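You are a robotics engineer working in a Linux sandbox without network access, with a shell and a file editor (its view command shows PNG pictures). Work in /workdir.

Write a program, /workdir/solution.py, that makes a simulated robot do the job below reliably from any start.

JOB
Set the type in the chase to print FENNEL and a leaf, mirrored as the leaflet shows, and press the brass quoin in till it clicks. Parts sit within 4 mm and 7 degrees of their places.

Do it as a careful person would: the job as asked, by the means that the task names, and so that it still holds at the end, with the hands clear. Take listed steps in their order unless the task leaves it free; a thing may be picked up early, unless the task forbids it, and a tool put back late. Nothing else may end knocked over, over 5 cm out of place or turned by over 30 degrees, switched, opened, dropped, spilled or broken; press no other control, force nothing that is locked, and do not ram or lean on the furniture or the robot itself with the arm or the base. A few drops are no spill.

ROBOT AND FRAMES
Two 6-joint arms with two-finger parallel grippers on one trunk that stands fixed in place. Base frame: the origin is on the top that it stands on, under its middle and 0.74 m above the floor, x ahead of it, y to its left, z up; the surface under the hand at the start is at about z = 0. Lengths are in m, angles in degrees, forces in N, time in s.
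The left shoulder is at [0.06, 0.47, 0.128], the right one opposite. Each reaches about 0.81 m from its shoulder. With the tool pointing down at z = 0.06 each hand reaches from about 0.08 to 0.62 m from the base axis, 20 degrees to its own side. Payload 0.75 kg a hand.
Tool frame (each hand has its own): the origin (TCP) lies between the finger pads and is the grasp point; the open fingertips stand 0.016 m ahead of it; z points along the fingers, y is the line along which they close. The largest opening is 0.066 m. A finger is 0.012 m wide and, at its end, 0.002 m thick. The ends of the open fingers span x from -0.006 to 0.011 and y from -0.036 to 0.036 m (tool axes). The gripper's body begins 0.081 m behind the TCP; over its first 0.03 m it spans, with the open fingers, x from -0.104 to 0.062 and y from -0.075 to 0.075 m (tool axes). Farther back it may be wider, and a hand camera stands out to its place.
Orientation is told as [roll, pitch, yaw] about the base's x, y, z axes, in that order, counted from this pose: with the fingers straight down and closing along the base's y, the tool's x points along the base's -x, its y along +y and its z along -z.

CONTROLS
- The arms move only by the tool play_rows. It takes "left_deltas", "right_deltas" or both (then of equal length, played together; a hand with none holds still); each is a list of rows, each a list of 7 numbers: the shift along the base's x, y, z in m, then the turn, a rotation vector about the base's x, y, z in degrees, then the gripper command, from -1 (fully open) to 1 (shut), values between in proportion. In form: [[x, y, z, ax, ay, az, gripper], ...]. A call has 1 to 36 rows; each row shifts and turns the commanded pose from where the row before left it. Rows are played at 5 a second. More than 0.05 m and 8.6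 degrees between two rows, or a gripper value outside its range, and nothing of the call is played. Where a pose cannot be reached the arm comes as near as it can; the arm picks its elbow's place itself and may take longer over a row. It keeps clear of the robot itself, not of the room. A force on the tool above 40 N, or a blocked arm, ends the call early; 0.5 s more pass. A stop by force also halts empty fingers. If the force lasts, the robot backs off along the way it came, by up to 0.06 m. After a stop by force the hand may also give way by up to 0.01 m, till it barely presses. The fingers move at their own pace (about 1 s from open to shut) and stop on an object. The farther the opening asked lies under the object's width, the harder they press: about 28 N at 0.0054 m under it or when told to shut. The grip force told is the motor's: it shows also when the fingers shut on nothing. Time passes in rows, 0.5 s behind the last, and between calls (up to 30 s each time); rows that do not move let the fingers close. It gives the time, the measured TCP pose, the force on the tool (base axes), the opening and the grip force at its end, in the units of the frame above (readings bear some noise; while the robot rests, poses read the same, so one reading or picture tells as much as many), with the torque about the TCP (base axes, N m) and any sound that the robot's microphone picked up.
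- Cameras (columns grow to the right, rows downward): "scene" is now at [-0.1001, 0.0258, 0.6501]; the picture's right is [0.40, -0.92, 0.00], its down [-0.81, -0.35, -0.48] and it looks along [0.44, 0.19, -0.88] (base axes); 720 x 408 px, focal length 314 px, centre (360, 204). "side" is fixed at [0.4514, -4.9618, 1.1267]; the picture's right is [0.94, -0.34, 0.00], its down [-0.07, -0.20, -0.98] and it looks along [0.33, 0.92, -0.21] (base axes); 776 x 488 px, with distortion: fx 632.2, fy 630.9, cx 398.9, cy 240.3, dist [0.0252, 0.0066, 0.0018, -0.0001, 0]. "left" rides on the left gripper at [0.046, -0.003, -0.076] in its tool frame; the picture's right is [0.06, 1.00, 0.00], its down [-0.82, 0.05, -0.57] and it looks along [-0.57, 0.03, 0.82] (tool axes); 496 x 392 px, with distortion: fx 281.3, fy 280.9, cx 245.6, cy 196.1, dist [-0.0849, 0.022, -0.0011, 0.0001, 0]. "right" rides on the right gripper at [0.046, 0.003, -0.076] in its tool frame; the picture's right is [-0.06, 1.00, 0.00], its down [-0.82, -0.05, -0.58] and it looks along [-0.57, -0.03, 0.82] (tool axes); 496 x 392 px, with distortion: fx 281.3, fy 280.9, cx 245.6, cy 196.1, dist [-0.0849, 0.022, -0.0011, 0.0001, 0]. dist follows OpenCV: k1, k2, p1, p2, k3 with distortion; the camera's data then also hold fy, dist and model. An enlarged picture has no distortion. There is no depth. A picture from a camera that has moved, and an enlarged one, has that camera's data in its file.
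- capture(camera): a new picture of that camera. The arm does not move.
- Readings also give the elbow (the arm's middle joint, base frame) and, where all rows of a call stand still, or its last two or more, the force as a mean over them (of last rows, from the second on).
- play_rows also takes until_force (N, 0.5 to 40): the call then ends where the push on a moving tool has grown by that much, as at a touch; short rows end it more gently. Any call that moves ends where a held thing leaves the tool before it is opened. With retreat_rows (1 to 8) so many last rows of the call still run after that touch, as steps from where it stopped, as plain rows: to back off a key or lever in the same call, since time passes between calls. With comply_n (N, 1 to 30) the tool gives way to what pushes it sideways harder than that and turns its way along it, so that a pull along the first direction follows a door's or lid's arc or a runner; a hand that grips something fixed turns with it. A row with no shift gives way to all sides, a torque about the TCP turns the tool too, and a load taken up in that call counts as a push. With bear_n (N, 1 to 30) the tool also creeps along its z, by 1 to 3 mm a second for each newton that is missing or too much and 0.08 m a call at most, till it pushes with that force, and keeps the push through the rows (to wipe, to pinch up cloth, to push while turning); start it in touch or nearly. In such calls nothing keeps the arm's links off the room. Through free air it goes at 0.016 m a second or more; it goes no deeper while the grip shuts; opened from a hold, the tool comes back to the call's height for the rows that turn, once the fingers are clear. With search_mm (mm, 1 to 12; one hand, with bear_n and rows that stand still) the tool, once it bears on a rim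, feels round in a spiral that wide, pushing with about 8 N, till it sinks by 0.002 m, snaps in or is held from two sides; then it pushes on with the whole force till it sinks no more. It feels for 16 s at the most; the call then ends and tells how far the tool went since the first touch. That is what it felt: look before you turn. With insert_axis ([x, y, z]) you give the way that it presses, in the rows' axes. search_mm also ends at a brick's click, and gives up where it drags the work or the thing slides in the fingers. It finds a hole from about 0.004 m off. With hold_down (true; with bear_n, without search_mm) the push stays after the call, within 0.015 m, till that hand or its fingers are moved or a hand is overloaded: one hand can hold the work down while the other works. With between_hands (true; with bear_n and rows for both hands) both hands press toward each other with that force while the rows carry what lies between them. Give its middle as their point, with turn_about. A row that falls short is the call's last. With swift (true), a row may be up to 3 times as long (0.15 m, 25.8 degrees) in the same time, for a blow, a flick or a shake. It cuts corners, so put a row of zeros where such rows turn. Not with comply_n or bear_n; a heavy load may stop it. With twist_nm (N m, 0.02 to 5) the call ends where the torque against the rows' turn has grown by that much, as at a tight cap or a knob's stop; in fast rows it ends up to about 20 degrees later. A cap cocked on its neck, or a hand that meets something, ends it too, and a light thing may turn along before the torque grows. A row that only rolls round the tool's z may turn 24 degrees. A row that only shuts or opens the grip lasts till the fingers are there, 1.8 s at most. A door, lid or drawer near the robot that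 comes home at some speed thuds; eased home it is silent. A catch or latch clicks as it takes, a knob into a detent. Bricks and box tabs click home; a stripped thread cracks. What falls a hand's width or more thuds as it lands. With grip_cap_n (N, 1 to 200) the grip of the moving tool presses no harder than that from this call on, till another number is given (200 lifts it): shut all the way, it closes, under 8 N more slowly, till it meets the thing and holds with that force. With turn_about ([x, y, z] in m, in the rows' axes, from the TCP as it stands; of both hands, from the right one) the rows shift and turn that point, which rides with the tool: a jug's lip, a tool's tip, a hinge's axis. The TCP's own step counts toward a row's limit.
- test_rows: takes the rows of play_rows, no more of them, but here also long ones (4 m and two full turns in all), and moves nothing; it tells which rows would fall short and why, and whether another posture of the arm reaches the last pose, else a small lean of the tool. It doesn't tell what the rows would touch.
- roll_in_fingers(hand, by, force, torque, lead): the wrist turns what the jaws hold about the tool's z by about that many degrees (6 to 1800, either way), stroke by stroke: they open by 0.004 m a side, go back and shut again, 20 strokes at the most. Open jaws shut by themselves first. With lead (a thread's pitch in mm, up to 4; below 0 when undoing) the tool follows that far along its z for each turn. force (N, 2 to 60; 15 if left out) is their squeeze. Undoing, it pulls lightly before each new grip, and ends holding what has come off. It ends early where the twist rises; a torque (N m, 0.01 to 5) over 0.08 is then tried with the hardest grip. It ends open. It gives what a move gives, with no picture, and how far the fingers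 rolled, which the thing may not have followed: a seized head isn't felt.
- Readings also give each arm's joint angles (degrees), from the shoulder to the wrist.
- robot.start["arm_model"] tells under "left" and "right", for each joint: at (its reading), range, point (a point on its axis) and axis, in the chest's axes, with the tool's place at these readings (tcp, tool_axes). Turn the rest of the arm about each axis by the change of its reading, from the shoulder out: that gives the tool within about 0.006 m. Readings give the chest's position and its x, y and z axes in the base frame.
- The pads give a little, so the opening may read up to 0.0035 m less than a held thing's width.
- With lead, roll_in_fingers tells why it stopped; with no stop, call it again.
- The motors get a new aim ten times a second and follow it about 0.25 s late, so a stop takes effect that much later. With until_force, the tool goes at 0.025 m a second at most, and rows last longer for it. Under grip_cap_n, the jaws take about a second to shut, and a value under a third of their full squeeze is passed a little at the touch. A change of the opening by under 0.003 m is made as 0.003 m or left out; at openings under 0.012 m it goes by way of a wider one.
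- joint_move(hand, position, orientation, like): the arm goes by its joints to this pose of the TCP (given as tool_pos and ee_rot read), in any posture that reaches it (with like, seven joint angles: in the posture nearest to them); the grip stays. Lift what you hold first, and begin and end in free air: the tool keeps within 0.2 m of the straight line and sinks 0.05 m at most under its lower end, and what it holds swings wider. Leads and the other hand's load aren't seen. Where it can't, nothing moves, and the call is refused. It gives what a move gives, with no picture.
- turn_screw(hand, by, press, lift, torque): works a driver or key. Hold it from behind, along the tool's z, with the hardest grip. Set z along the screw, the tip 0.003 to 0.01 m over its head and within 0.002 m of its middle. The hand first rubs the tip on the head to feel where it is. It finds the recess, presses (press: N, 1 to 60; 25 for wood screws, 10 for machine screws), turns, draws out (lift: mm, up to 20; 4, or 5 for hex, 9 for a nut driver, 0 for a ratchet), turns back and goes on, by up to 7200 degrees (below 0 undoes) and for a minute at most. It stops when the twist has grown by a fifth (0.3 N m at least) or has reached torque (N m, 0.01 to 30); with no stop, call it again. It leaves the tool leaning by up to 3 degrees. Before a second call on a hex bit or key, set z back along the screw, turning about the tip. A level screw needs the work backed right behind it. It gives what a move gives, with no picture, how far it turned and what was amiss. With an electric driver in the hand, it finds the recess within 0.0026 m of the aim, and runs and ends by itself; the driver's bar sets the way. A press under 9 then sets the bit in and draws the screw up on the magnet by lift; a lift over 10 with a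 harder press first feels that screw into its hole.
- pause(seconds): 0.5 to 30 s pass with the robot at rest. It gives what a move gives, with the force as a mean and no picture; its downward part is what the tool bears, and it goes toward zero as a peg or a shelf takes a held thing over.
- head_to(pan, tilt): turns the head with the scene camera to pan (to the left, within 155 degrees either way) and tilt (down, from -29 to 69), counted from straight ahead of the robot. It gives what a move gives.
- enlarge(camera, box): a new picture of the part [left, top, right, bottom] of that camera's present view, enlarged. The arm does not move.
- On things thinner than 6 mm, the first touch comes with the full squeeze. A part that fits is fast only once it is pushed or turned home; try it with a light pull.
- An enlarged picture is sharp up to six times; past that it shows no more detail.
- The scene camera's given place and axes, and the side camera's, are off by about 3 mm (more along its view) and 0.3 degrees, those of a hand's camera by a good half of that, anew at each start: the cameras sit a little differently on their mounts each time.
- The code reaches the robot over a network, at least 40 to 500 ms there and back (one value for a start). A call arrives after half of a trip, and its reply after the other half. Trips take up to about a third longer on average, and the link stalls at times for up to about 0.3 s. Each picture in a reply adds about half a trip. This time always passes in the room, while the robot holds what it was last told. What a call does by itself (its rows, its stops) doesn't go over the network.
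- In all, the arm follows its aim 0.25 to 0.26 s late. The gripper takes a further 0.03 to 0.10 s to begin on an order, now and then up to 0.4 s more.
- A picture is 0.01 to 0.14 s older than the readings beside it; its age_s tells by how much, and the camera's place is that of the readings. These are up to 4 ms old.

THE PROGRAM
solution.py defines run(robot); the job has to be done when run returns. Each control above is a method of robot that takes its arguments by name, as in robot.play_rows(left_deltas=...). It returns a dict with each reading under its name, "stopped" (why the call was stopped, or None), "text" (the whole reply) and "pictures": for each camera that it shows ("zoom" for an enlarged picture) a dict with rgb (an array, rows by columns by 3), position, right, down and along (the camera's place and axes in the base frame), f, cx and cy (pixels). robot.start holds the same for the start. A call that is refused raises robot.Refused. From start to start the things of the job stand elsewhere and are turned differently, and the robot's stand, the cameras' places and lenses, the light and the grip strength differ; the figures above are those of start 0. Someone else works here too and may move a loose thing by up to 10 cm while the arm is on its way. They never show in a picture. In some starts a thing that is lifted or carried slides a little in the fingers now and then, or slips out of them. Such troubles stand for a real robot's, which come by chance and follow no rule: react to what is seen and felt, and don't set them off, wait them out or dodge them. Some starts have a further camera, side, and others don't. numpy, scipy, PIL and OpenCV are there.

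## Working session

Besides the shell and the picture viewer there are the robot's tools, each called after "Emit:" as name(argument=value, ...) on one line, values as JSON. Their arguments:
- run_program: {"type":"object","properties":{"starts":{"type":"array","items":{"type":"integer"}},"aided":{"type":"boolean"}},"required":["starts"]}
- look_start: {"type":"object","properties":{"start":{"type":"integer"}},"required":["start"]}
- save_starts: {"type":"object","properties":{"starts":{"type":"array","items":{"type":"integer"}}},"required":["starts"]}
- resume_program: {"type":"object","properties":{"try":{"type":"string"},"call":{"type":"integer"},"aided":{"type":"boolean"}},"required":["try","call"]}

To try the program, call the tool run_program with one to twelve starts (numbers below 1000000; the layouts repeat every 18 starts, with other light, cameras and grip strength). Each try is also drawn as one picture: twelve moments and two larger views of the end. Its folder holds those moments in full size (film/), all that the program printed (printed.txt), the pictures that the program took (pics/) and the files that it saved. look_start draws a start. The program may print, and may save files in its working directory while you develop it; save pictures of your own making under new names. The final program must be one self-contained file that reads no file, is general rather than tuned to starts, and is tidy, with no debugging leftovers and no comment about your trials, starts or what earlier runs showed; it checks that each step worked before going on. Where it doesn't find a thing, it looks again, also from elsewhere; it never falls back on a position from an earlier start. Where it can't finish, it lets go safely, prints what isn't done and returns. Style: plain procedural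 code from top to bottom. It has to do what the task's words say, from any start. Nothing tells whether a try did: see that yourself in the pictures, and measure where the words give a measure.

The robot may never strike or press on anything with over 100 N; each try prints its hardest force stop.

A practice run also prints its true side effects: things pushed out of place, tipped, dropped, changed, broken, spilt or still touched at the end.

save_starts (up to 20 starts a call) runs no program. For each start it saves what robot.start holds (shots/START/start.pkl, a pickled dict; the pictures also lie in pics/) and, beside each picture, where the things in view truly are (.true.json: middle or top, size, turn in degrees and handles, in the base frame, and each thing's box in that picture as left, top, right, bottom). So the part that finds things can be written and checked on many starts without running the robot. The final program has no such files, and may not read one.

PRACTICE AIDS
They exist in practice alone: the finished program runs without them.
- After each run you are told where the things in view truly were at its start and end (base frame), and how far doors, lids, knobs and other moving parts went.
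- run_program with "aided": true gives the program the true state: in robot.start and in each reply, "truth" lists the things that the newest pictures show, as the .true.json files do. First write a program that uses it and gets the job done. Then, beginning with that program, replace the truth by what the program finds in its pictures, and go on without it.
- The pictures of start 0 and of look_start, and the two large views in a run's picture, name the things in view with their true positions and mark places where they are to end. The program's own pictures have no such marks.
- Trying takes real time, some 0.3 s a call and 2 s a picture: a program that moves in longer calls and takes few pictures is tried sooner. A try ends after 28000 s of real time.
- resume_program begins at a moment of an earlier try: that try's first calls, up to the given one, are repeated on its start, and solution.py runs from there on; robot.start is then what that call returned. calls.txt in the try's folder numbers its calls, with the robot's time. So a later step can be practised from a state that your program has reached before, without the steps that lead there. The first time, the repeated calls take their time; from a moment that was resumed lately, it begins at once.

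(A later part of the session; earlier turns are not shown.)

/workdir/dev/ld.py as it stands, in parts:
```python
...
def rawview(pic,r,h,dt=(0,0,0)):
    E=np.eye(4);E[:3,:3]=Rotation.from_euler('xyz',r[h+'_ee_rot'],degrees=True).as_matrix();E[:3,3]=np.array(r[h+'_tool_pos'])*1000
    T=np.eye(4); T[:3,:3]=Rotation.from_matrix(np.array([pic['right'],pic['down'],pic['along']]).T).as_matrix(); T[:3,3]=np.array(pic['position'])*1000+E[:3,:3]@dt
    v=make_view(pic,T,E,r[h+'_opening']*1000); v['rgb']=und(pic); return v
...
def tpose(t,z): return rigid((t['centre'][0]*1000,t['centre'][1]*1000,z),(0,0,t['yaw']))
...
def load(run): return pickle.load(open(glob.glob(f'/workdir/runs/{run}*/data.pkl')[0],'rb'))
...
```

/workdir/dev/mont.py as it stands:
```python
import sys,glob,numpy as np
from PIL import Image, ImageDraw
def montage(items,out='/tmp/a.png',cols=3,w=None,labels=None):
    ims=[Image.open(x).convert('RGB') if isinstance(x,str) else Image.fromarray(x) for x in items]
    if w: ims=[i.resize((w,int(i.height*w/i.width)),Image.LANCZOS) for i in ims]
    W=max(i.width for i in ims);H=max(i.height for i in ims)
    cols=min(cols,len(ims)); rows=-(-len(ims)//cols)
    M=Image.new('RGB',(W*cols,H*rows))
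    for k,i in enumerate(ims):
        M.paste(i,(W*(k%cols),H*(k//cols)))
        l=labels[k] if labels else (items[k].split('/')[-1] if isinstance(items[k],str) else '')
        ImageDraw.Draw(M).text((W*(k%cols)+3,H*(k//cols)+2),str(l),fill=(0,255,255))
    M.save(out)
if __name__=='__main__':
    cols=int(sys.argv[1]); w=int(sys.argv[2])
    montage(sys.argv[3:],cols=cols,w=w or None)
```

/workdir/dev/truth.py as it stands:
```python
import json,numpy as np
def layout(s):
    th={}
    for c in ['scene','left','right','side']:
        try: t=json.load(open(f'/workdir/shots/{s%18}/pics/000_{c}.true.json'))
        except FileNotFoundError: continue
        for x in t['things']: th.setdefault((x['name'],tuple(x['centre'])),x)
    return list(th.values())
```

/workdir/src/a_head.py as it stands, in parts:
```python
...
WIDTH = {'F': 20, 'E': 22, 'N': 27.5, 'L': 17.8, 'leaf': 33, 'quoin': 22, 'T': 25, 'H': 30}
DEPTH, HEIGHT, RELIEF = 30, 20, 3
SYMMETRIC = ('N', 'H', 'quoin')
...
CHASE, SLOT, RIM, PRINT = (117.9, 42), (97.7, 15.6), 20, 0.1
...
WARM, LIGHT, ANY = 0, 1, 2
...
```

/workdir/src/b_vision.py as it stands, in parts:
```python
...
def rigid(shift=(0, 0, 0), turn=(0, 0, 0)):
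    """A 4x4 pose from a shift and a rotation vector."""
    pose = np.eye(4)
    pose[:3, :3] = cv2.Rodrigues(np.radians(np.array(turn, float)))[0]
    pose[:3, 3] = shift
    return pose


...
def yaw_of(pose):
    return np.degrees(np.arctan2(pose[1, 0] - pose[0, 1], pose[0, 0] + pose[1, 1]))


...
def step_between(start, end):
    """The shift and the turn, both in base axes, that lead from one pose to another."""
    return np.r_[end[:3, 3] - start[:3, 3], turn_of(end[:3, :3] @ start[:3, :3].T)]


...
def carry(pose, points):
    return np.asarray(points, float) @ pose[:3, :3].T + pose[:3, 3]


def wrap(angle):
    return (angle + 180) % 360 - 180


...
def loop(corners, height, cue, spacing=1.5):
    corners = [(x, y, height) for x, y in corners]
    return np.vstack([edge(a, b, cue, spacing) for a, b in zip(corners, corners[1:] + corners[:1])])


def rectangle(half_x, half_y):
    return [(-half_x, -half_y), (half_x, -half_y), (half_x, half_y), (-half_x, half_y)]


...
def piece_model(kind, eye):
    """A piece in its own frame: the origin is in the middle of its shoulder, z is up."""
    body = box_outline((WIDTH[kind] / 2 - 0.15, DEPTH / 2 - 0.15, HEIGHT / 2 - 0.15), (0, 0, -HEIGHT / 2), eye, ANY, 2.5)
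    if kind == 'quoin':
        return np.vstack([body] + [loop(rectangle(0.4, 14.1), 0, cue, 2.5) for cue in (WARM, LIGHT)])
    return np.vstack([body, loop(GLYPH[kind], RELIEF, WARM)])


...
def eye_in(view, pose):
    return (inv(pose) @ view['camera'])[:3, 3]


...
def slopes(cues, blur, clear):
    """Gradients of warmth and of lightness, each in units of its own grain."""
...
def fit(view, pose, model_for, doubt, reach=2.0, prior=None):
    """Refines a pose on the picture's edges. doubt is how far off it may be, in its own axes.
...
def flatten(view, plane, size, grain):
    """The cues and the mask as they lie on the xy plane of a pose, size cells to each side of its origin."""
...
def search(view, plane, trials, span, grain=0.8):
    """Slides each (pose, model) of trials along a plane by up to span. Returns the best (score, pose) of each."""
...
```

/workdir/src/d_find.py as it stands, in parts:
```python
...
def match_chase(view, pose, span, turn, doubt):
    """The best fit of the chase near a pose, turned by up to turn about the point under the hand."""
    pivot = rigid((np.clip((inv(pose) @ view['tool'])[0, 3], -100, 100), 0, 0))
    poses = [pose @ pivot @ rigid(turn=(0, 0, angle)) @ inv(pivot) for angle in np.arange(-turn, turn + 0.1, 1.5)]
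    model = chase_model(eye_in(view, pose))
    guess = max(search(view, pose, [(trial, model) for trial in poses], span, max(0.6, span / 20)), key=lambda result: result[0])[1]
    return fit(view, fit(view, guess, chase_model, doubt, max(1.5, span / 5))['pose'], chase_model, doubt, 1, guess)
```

View /tmp/a.png

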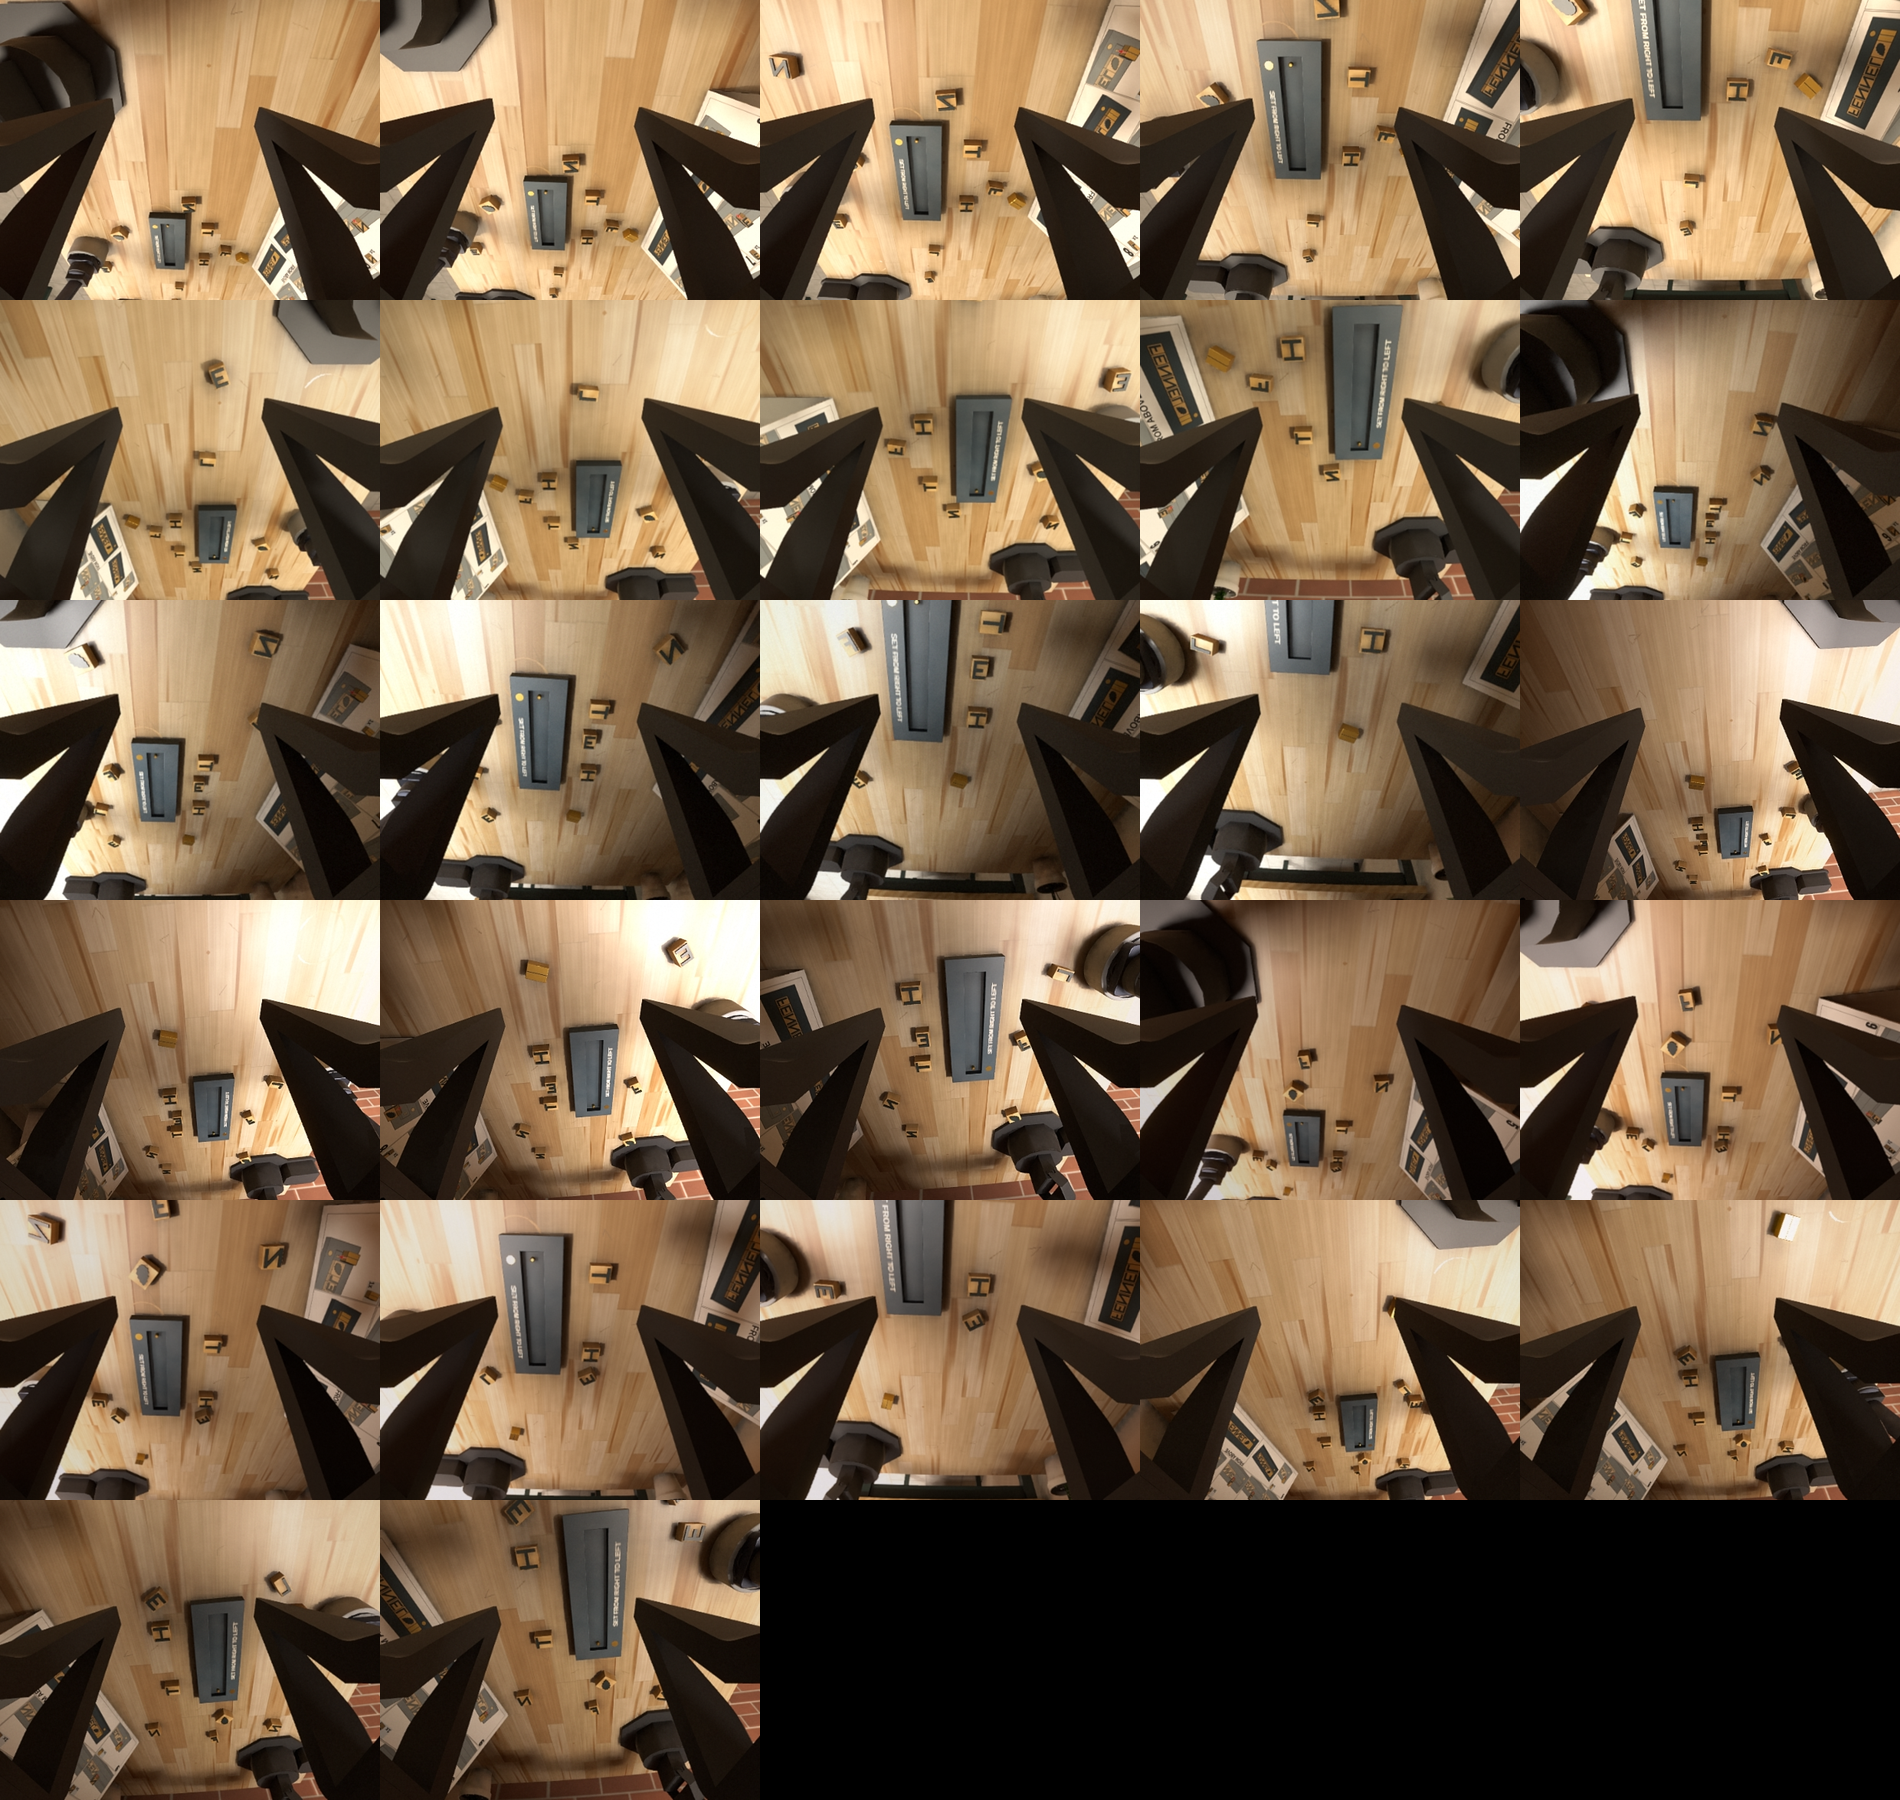

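```bash
cd /workdir && cat >> src/d_find.py <<'E'


def spots(view):
    """Places on the table where the picture has strong edges in all directions, the strongest first."""
    size, grain = 200, 1.5
    plane = rigid((*(view['camera'][:2, 3] + 150 * view['camera'][:2, 2]), HEIGHT))
    cues, clear = flatten(view, plane, size, grain)
    field = slopes(cues, 1, clear).view(np.complex64) * cv2.erode(clear, np.ones((5, 5)))[..., None]
    field = field ** 2 / (abs(field) ** 2 + 16)
    total, real, imaginary = (cv2.GaussianBlur(part.sum(2), (0, 0), 6) for part in (abs(field), field.real, field.imag))
    merit = (total - np.hypot(real, imaginary)) * clear
    rows, columns = np.nonzero((merit == cv2.dilate(merit, np.ones((25, 25)))) & (merit > 0.12))
    order = np.argsort(-merit[rows, columns])
    return carry(plane, np.c_[columns - size, rows - size, 0 * rows][order] * grain)


def identify(view, spot, kinds=tuple(WIDTH), span=12):
    """The piece that fits best at a spot."""
    def model_for(kind):
        return lambda eye: piece_model(kind, eye)
    poses = [(kind, rigid(spot, (0, 0, yaw))) for kind in kinds for yaw in range(0, 180 if kind in SYMMETRIC else 360, 12)]
    results = search(view, rigid(spot), [(pose, model_for(kind)(eye_in(view, pose))) for kind, pose in poses], span, 1.2)
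    fits = []
    for index in np.argsort([-votes for votes, _ in results])[:5]:
        kind = poses[index][0]
        fits.append(dict(fit(view, results[index][1], model_for(kind), (5, 5, 3, 2, 2, 8)), kind=kind, votes=results[index][0]))
    return max(fits, key=lambda found: found['score'])
E
cat > dev/m12.py <<'E'
exec(open('/workdir/dev/ld.py').read())
from truth import layout
def kind_of(n): return n.split()[1].upper() if n.startswith('letter') else {'leaf ornament block':'leaf','brass quoin':'quoin'}.get(n)
for s in map(int,sys.argv[1:]):
    D=pickle.load(open(f'runs/008_start{s}/data.pkl','rb')); T=[(kind_of(t['name']),tpose(t,20)) for t in layout(s) if kind_of(t['name'])]
    res={i:[] for i in range(len(T))}; fp=[]; t0=time.time(); n=0
    for l in D['log']:
        if l['tag']!='survey': continue
        v=rawview(l['pic'],l['read'],l['hand']); S=spots(v)
        S=[p for p in S if (p-v['camera'][:3,3])[:2]@v['camera'][:2,2]/norm(v['camera'][:2,2])<200]
        for rank,p in enumerate(S):
            d=[norm(p[:2]-P[:2,3]) for k,P in T]; i=int(np.argmin(d)); f=identify(v,p); n+=1
            if norm(f['pose'][:2,3]-T[i][1][:2,3])<32:
                e=wrap(yaw_of(f['pose'])-yaw_of(T[i][1])); e=wrap(2*e)/2 if f['kind'] in SYMMETRIC else e
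                res[i].append('%s%.2f/%.2f(r%d,o%d)'%('' if f['kind']==T[i][0] and abs(e)<12 else '!'+f['kind']+'%d:'%e,f['score'],f['votes'],rank,norm(p[:2]-f['pose'][:2,3])))
            else: fp.append((round(f['score'],2),round(float(f['votes']),2),f['kind'],p[:2].astype(int).tolist()))
    print('start',s,'cands',n,'t %.1f'%(time.time()-t0))
    for i,(k,P) in enumerate(T): print('  ',k,P[:2,3].astype(int),*res[i])
    print('   fp',[(float(a),b,c,d) for a,b,c,d in sorted(fp)[::-1][:6]])
E
(python3 dev/m12.py 15 8 13 2 > /tmp/o1 &  python3 dev/m12.py 3 4 10 14 > /tmp/o2; wait; cat /tmp/o1 /tmp/o2)
```

```text
start 15 cands 88 t 51.8
   leaf [101  86] !L84:0.37/0.20(r4,o13)
   L [ 250 -202] !F-178:0.42/0.30(r0,o10)
   E [ 234 -354] 0.66/0.64(r0,o7)
   N [273 207] 0.63/0.63(r1,o15) !T-85:0.43/0.22(r9,o16)
   N [ 36 256] !L2:0.44/0.58(r0,o15)
   E [ 28 -94] !leaf177:0.39/0.45(r1,o17)
   F [374  26] 0.50/0.45(r0,o13) 0.71/0.62(r1,o6) 0.61/0.53(r3,o10)
   quoin [427 -11] 0.45/0.38(r4,o16) 0.47/0.43(r5,o10) !L-2:0.27/0.36(r5,o12) 0.43/0.45(r7,o9)
   H [320 -20] !T91:0.64/0.52(r0,o3) !T90:0.47/0.39(r0,o1) !T-91:0.54/0.57(r0,o3)
   T [320 120] !L6:0.47/0.25(r5,o17) 0.66/0.57(r2,o13) !L4:0.35/0.22(r7,o12) !L-172:0.53/0.42(r4,o15) !L172:0.46/0.24(r6,o16)
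   fp [(0.55, 0.28, 'leaf', [534, 64]), (0.43, 0.3, 'L', [513, 118]), (0.42, 0.3, 'F', [522, 206]), (0.42, 0.12, 'leaf', [123, 540]), (0.4, 0.34, 'leaf', [212, -49]), (0.4, 0.28, 'L', [183, 151])]
start 8 cands 105 t 67.6
   leaf [124 354] !F-110:0.28/0.25(r12,o9)
   L [92 14] 0.39/0.37(r0,o13) 0.41/0.35(r2,o10)
   E [312 111] 0.63/0.59(r0,o6) !L91:0.59/0.46(r1,o1)
   N [377 387] 0.48/0.50(r0,o5) 0.61/0.58(r1,o10)
   N [403 269] !L149:0.32/0.16(r15,o17) 0.64/0.63(r2,o2)
   E [  99 -132] !leaf-77:0.35/0.43(r0,o12)
   F [134 135] 0.59/0.33(r3,o15)
   quoin [ 306 -120] !L0:0.40/0.39(r2,o10) 0.47/0.27(r0,o16) 0.56/0.40(r1,o11)
   T [320 170] 0.66/0.48(r0,o14) !F-97:0.56/0.41(r1,o9) 0.64/0.68(r2,o7)
   fp [(0.67, 0.58, 'H', [335, 21]), (0.61, 0.53, 'H', [334, 57]), (0.49, 0.49, 'H', [331, 57]), (0.49, 0.26, 'L', [545, 202]), (0.47, 0.27, 'leaf', [520, 27]), (0.46, 0.25, 'leaf', [7, -61])]
start 13 cands 86 t 48.6
   leaf [210 238] !leaf175:0.53/0.55(r0,o13) !leaf88:0.39/0.46(r1,o13)
   L [125 -84] 0.57/0.62(r0,o17)
   E [319 -78] !F0:0.45/0.43(r2,o8) !F-3:0.50/0.38(r2,o6) 0.65/0.29(r6,o7)
   N [ 79 293] !L-167:0.31/0.26(r9,o11) !L-88:0.45/0.42(r0,o11)
   N [387 268] !L19:0.37/0.25(r4,o17) 0.65/0.61(r3,o11)
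   E [ 93 -34] !L0:0.60/0.41(r0,o12)
   F [236 322] 0.61/0.50(r1,o14) 0.54/0.29(r11,o14)
   quoin [ 155 -281] !L3:0.43/0.26(r0,o3) !leaf89:0.36/0.48(r0,o13)
   T [320 120] !L5:0.48/0.40(r2,o11) !quoin82:0.23/0.23(r10,o14) 0.69/0.62(r0,o12) !L172:0.46/0.41(r1,o11) !L-177:0.52/0.24(r4,o19)
   fp [(0.71, 0.59, 'E', [117, -56]), (0.57, 0.58, 'T', [330, -30]), (0.52, 0.51, 'T', [323, -8]), (0.48, 0.43, 'T', [328, -33]), (0.47, 0.25, 'leaf', [538, 48]), (0.44, 0.35, 'L', [261, 171])]
start 2 cands 109 t 69.8
   leaf [200 437] !leaf178:0.46/0.52(r0,o14) 0.34/0.54(r0,o6)
   L [84 60] 0.44/0.29(r6,o12) !L92:0.32/0.20(r6,o10) 0.40/0.24(r3,o8)
   E [340  15] !F0:0.42/0.43(r4,o8) !F0:0.64/0.60(r2,o3) !L-1:0.48/0.39(r3,o17) !F0:0.66/0.59(r1,o10)
   N [ 83 287] !L14:0.26/0.31(r13,o7) !L-49:0.35/0.43(r0,o13)
   N [330 248] 0.60/0.59(r3,o10)
   E [348 -98] !F-2:0.41/0.44(r3,o10) !T174:0.31/0.25(r0,o15) !F-7:0.56/0.50(r1,o7) !L52:0.24/0.22(r5,o14)
   F [ 90 121] !T-14:0.30/0.27(r3,o15) !L-170:0.35/0.32(r5,o14)
   quoin [ 111 -175] !leaf87:0.23/0.40(r0,o14)
   T [270 170] 0.61/0.38(r1,o16) 0.56/0.55(r1,o6)
   fp [(0.59, 0.46, 'L', [261, 41]), (0.55, 0.51, 'H', [263, 48]), (0.49, 0.42, 'F', [281, 11]), (0.43, 0.35, 'leaf', [439, 199]), (0.43, 0.33, 'F', [112, 79]), (0.43, 0.3, 'L', [419, 298])]
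start 3 cands 77 t 45.1
   leaf [117  76]
   L [148 -29] !L179:0.45/0.36(r3,o13) 0.65/0.35(r5,o16) !T-176:0.26/0.19(r2,o16) 0.60/0.54(r1,o15)
   E [ 197 -207] !F4:0.53/0.47(r0,o7)
   N [104 151] !L176:0.51/0.37(r0,o11)
   N [336 341] 0.65/0.60(r0,o7)
   E [100  18] !F0:0.55/0.53(r0,o16) !F-1:0.48/0.49(r0,o14)
   F [282 276] 0.75/0.64(r1,o13) 0.74/0.59(r3,o16) 0.65/0.60(r2,o10)
   quoin [ 283 -125] !L179:0.42/0.47(r1,o11) 0.41/0.41(r1,o16) 0.57/0.39(r0,o12)
   H [370  30] !L89:0.65/0.35(r7,o6) 0.70/0.58(r2,o4) 0.57/0.33(r4,o5)
   T [370 170] !L-5:0.45/0.17(r4,o15) 0.73/0.60(r3,o10) !T178:0.52/0.39(r5,o12)
   fp [(0.51, 0.55, 'N', [316, 380]), (0.49, 0.34, 'L', [515, 17]), (0.47, 0.41, 'leaf', [279, 20]), (0.45, 0.32, 'leaf', [292, 192]), (0.45, 0.25, 'leaf', [9, -52]), (0.44, 0.36, 'leaf', [282, 9])]
start 4 cands 94 t 60.8
   leaf [ 66 143] !L-1:0.46/0.44(r0,o11)
   L [83 53] !L-175:0.45/0.22(r7,o12) !L175:0.34/0.30(r1,o15) 0.65/0.26(r4,o18)
   E [273  80] 0.64/0.53(r3,o9) 0.60/0.46(r2,o9) !L-83:0.49/0.32(r1,o12)
   N [208 265] !L0:0.47/0.40(r0,o12) 0.55/0.56(r1,o16)
   N [271 217] !L179:0.51/0.44(r3,o14)
   E [ 180 -275] !L92:0.50/0.34(r0,o16) !F0:0.47/0.56(r0,o10)
   F [154 262] !L169:0.46/0.18(r1,o11) !L-156:0.30/0.29(r0,o13)
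   quoin [ 35 -96] !L-2:0.35/0.41(r0,o13)
   T [270 170] !F-92:0.39/0.33(r2,o10) 0.59/0.52(r2,o8)
   H [270  30] !L-91:0.57/0.46(r1,o9) !L-91:0.57/0.47(r0,o9) 0.65/0.51(r0,o9)
   fp [(0.65, 0.23, 'L', [114, 206]), (0.47, 0.28, 'L', [466, 205]), (0.45, 0.36, 'leaf', [503, -37]), (0.44, 0.26, 'L', [542, 44]), (0.43, 0.28, 'L', [17, 38]), (0.43, 0.26, 'L', [516, 235])]
start 10 cands 94 t 57.1
   leaf [327  83] 0.66/0.46(r1,o12) 0.67/0.45(r5,o13) !leaf17:0.32/0.43(r2,o16)
   L [ 209 -191] !T-178:0.43/0.42(r2,o13) !F-6:0.33/0.31(r2,o8)
   E [ 260 -228] !F0:0.51/0.47(r0,o9) 0.55/0.53(r0,o10)
   N [ 10 118]
   N [80 14] !F175:0.46/0.41(r1,o14) 0.47/0.51(r0,o11)
   E [  55 -255]
   F [ 51 215] !L-14:0.34/0.32(r9,o12)
   quoin [317 -54] !T-96:0.39/0.34(r3,o13) 0.51/0.44(r4,o8) !T-176:0.40/0.33(r0,o12) 0.45/0.40(r4,o10)
   H [270  30] !T78:0.62/0.48(r0,o9) !T84:0.54/0.51(r0,o10) 0.47/0.46(r1,o9)
   T [270 170] 0.69/0.40(r1,o14) 0.64/0.58(r2,o7)
   fp [(0.45, 0.21, 'T', [366, 336]), (0.43, 0.41, 'F', [142, 89]), (0.4, 0.29, 'L', [479, 93]), (0.4, 0.26, 'leaf', [469, 198]), (0.4, 0.15, 'L', [514, 48]), (0.39, 0.34, 'L', [488, 441])]
start 14 cands 96 t 70.7
   L [283 -71] 0.62/0.57(r1,o14) 0.55/0.51(r1,o15) 0.44/0.31(r4,o10)
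   E [ 267 -280] !F0:0.60/0.53(r0,o7) !F3:0.60/0.57(r0,o2)
   N [289 440] 0.60/0.63(r0,o12) !L-177:0.55/0.39(r0,o10)
   N [408 256] 0.69/0.61(r0,o10)
   F [269 330] !L1:0.51/0.35(r1,o8) 0.58/0.48(r6,o12)
   quoin [387 -48] !F86:0.37/0.19(r2,o12) !leaf0:0.50/0.33(r5,o14) !L4:0.47/0.33(r0,o14) !T-85:0.42/0.25(r3,o14)
   H [370  30] 0.60/0.50(r0,o4) 0.65/0.55(r0,o6) !T-84:0.57/0.24(r5,o19)
   T [370 170] 0.73/0.51(r1,o10) !L1:0.38/0.22(r3,o13) 0.68/0.66(r1,o9) !T-178:0.45/0.37(r3,o12)
   fp [(0.67, 0.38, 'L', [182, -79]), (0.57, 0.56, 'E', [181, -55]), (0.51, 0.21, 'L', [569, 67]), (0.47, 0.4, 'L', [238, 53]), (0.44, 0.3, 'F', [387, 434]), (0.41, 0.34, 'leaf', [239, 139])]
```

```bash
cd /workdir && cat >> src/d_find.py <<'E'


def spot_chase(view):
    """The best fit of the chase anywhere in a view. It faces the robot, more or less."""
    plane = rigid((*(view['camera'][:2, 3] + 200 * view['camera'][:2, 2]), RIM))
    outline = loop(rectangle(*CHASE), -3, WARM, 4)
    results = search(view, plane, [(plane @ rigid(turn=(0, 0, yaw)), outline) for yaw in range(-150, -29, 4)], 160, 3)
    return match_chase(view, max(results, key=lambda result: result[0])[1], 18, 4.5, (20, 20, 10, 5, 5, 5))
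E
cat > dev/m13.py <<'E'
exec(open('/workdir/dev/ld.py').read())
from truth import layout
for s in map(int,sys.argv[1:]):
    D=pickle.load(open(f'runs/008_start{s}/data.pkl','rb')); T=[tpose(t,20) for t in layout(s) if 'chase' in t['name']] or [rigid(tpose(t,20)[:3,3]-(95,70,0),(0,0,-90)) for t in layout(s) if ' t ' in t['name']]
    print('start',s,T[0][:2,3])
    for l in D['log']:
        if l['tag']!='survey': continue
        v=rawview(l['pic'],l['read'],l['hand']); t0=time.time(); f=spot_chase(v)
        print('  ',l['hand'],int(v['tool'][1,3]),'%.2f %.2f'%(f['score'],f['share']),step_between(T[0],f['pose']).round(0),'%.1fs'%(time.time()-t0))
E
(python3 dev/m13.py 15 8 13 2 > /tmp/o1 &  python3 dev/m13.py 3 4 10 14 > /tmp/o2; wait; paste /tmp/o1 /tmp/o2)
```

```text
start 15 [225.  50.]	start 3 [275. 100.]
   left 519 0.34 1.00 [ 57. 228. -12.  -2.  -1.   2.] 0.4s	   left 519 0.22 1.00 [ -8. 169. -11.  -1.   7.  -4.] 0.2s
   left 402 0.30 1.00 [ 47. 242. -15.  -3.   1.   2.] 0.5s	   left 401 0.45 1.00 [  4.  52. -13.  -3.   1.  -2.] 0.4s
   left 281 0.63 1.00 [  1. -10.   3.  -1.   1.   2.] 0.2s	   left 280 0.73 1.00 [ 13.   9. -10.   4.  -3.  -1.] 0.5s
   left 158 0.63 1.00 [-5. -8.  1. -1.  1.  2.] 0.2s	   left 160 0.75 0.91 [17.  4. -3.  2. -3. -1.] 0.6s
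   left 38 0.65 0.66 [-9. -5. -1. -1.  1.  2.] 0.4s	   left 38 0.79 0.44 [16. -1.  1.  1. -2. -0.] 0.5s
   right -399 0.14 1.00 [  -1. -283.    2.    0.    1.   -2.] 0.4s	   right -399 0.11 0.94 [  80. -279.   -0.   -0.   -0.    1.] 0.6s
   right -281 0.35 1.00 [ -5. -84.  -1.   0.  -2.  -2.] 0.4s	   right -282 0.32 1.00 [  12. -124.  -13.   -1.   -4.    1.] 0.5s
   right -158 0.59 1.00 [ -3. -19.  -4.  -0.   0.  -2.] 0.5s	   right -159 0.69 1.00 [13. -8. -8. -0. -2.  0.] 0.4s
   right -41 0.64 1.00 [ -4. -19.  -2.  -1.   1.  -2.] 0.4s	   right -38 0.74 1.00 [14. -0. -4. -1. -2. -1.] 0.4s
start 8 [225. 100.]	start 4 [175. 100.]
   left 521 0.15 0.70 [182. 341.   0.  -0.  -0.  -2.] 0.5s	   left 519 0.17 1.00 [ 46. 234.   0.  -0.  -0.  -3.] 0.5s
   left 399 0.49 1.00 [ -6.  40. -17.  -3.  -0.   1.] 0.4s	   left 402 0.32 0.83 [-21.  72.   4.   1.   3.  -4.] 0.3s
   left 283 0.53 1.00 [  4.  30. -12.   1.  -1.  -0.] 0.4s	   left 281 0.55 0.58 [-24. -16.   6.  -2.   3.  -2.] 0.4s
   left 158 0.52 0.78 [10. 28. -6.  0. -2.  0.] 0.4s	   left 159 0.42 0.62 [-22. -12.  -2.  -1.   4.  -3.] 0.6s
   left 38 0.70 0.34 [13. 22.  4.  4. -1. -0.] 0.5s	   left 38 0.55 0.41 [-13.  -1.   0.  -2.   3.  -3.] 0.4s
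   right -400 0.09 1.00 [ 105. -395.   -1.   -0.    2.    1.] 0.3s	   right -402 0.12 0.97 [  18. -281.   -0.    1.    0.    0.] 0.4s
   right -282 0.26 1.00 [   7. -124.  -10.   -2.   -9.    1.] 0.4s	   right -281 0.24 0.98 [  10. -129.   -3.   -1.   -6.   -0.] 0.3s
   right -159 0.55 1.00 [  7.  -8. -20.   2.  -3.  -0.] 0.3s	   right -159 0.55 0.97 [ 11. -10.  -3.  -0.  -6.  -1.] 0.3s
   right -38 0.53 1.00 [  9.  -5. -15.   2.  -3.  -1.] 0.3s	   right -37 0.61 0.81 [ 8. -0. -9. -0. -2. -1.] 0.3s
start 13 [225.  50.]	start 10 [175. 100.]
   left 519 0.29 1.00 [ 50. 238. -16.  -2.   2.   1.] 0.4s	   left 521 0.12 0.81 [197. 374.   1.  -0.  -1.  -7.] 0.4s
   left 403 0.21 1.00 [ 45. 247. -14.  -3.   1.   1.] 0.4s	   left 401 0.44 0.87 [-19.  60.   2.  -2.  -7.  -4.] 0.3s
   left 279 0.62 1.00 [-1. -2. -6.  0.  1.  1.] 0.3s	   left 280 0.59 0.68 [-10.  20.  -9.   1.  -1.  -6.] 0.4s
   left 160 0.57 1.00 [-2.  1. -5.  1.  0.  1.] 0.4s	   left 157 0.49 0.60 [ 2. 17. -7.  1. -2. -6.] 0.3s
   left 37 0.59 0.62 [-4.  4. -4.  0.  0.  1.] 0.3s	   left 39 0.59 0.34 [13. 15. -3. -0. -2. -5.] 0.3s
   right -403 0.14 1.00 [  71. -268.    1.   -2.   -1.    3.] 0.3s	   right -400 0.12 1.00 [ 111. -341.    2.   -1.   -1.   -5.] 0.4s
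   right -277 0.36 1.00 [ -3. -73.  -9.   1. -11.   1.] 0.4s	   right -281 0.22 0.98 [  16. -131.   -5.   -0.   -6.   -2.] 0.4s
   right -161 0.51 1.00 [  1. -21. -10.   2.  -6.   1.] 0.4s	   right -159 0.50 0.97 [ 16. -16. -14.  -0.  -8.  -0.] 0.4s
   right -38 0.52 1.00 [  6. -13.  -7.   1.  -6.   1.] 0.4s	   right -38 0.50 0.85 [ 16.  -4. -14.   0.  -4.  -1.] 0.3s
start 2 [175. 100.]	start 14 [275. 100.]
   left 520 0.22 1.00 [ 46. 211.  -1.  -2.   1.  -1.] 0.4s	   left 521 0.14 0.96 [-72. 275.  -4.  -1.  -3.  -0.] 0.4s
   left 403 0.11 1.00 [ 36. 193.   0.   0.  -2.  -2.] 0.5s	   left 399 0.42 1.00 [-4. 62.  7. -3. -7. -0.] 0.7s
   left 280 0.55 0.62 [-18.  -5.   8.  -1.   4.  -0.] 0.6s	   left 281 0.74 1.00 [-7. -8.  4. -2.  1. -0.] 0.6s
   left 160 0.44 0.68 [-18.  -2.   2.   2.   5.  -1.] 0.6s	   left 159 0.74 0.93 [-8. -6.  0. -1. -2. -0.] 0.5s
   left 36 0.61 0.35 [-11.  10.   4.   2.   6.  -2.] 0.4s	   left 37 0.77 0.47 [-6. -5. -2. -1. -2. -1.] 0.4s
   right -401 0.11 1.00 [ 107. -281.    0.    1.    1.   -6.] 0.4s	   right -402 0.21 0.71 [ 123. -321.   -0.   -1.    3.    6.] 0.4s
   right -281 0.15 0.97 [  11. -142.   -1.   -0.   -1.    3.] 0.5s	   right -282 0.29 1.00 [   1. -126.  -11.   -2.   -3.    5.] 0.4s
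   right -158 0.47 0.96 [  6. -14.  -7.   0.  -2.  -2.] 0.4s	   right -158 0.47 1.00 [  2. -30. -10.   1.  -9.   4.] 0.5s
   right -38 0.51 0.76 [ 5. -9. -8. -1. -0. -1.] 0.5s	   right -39 0.66 1.00 [ 6. 10. -4. -0. -6.  4.] 0.3s
```

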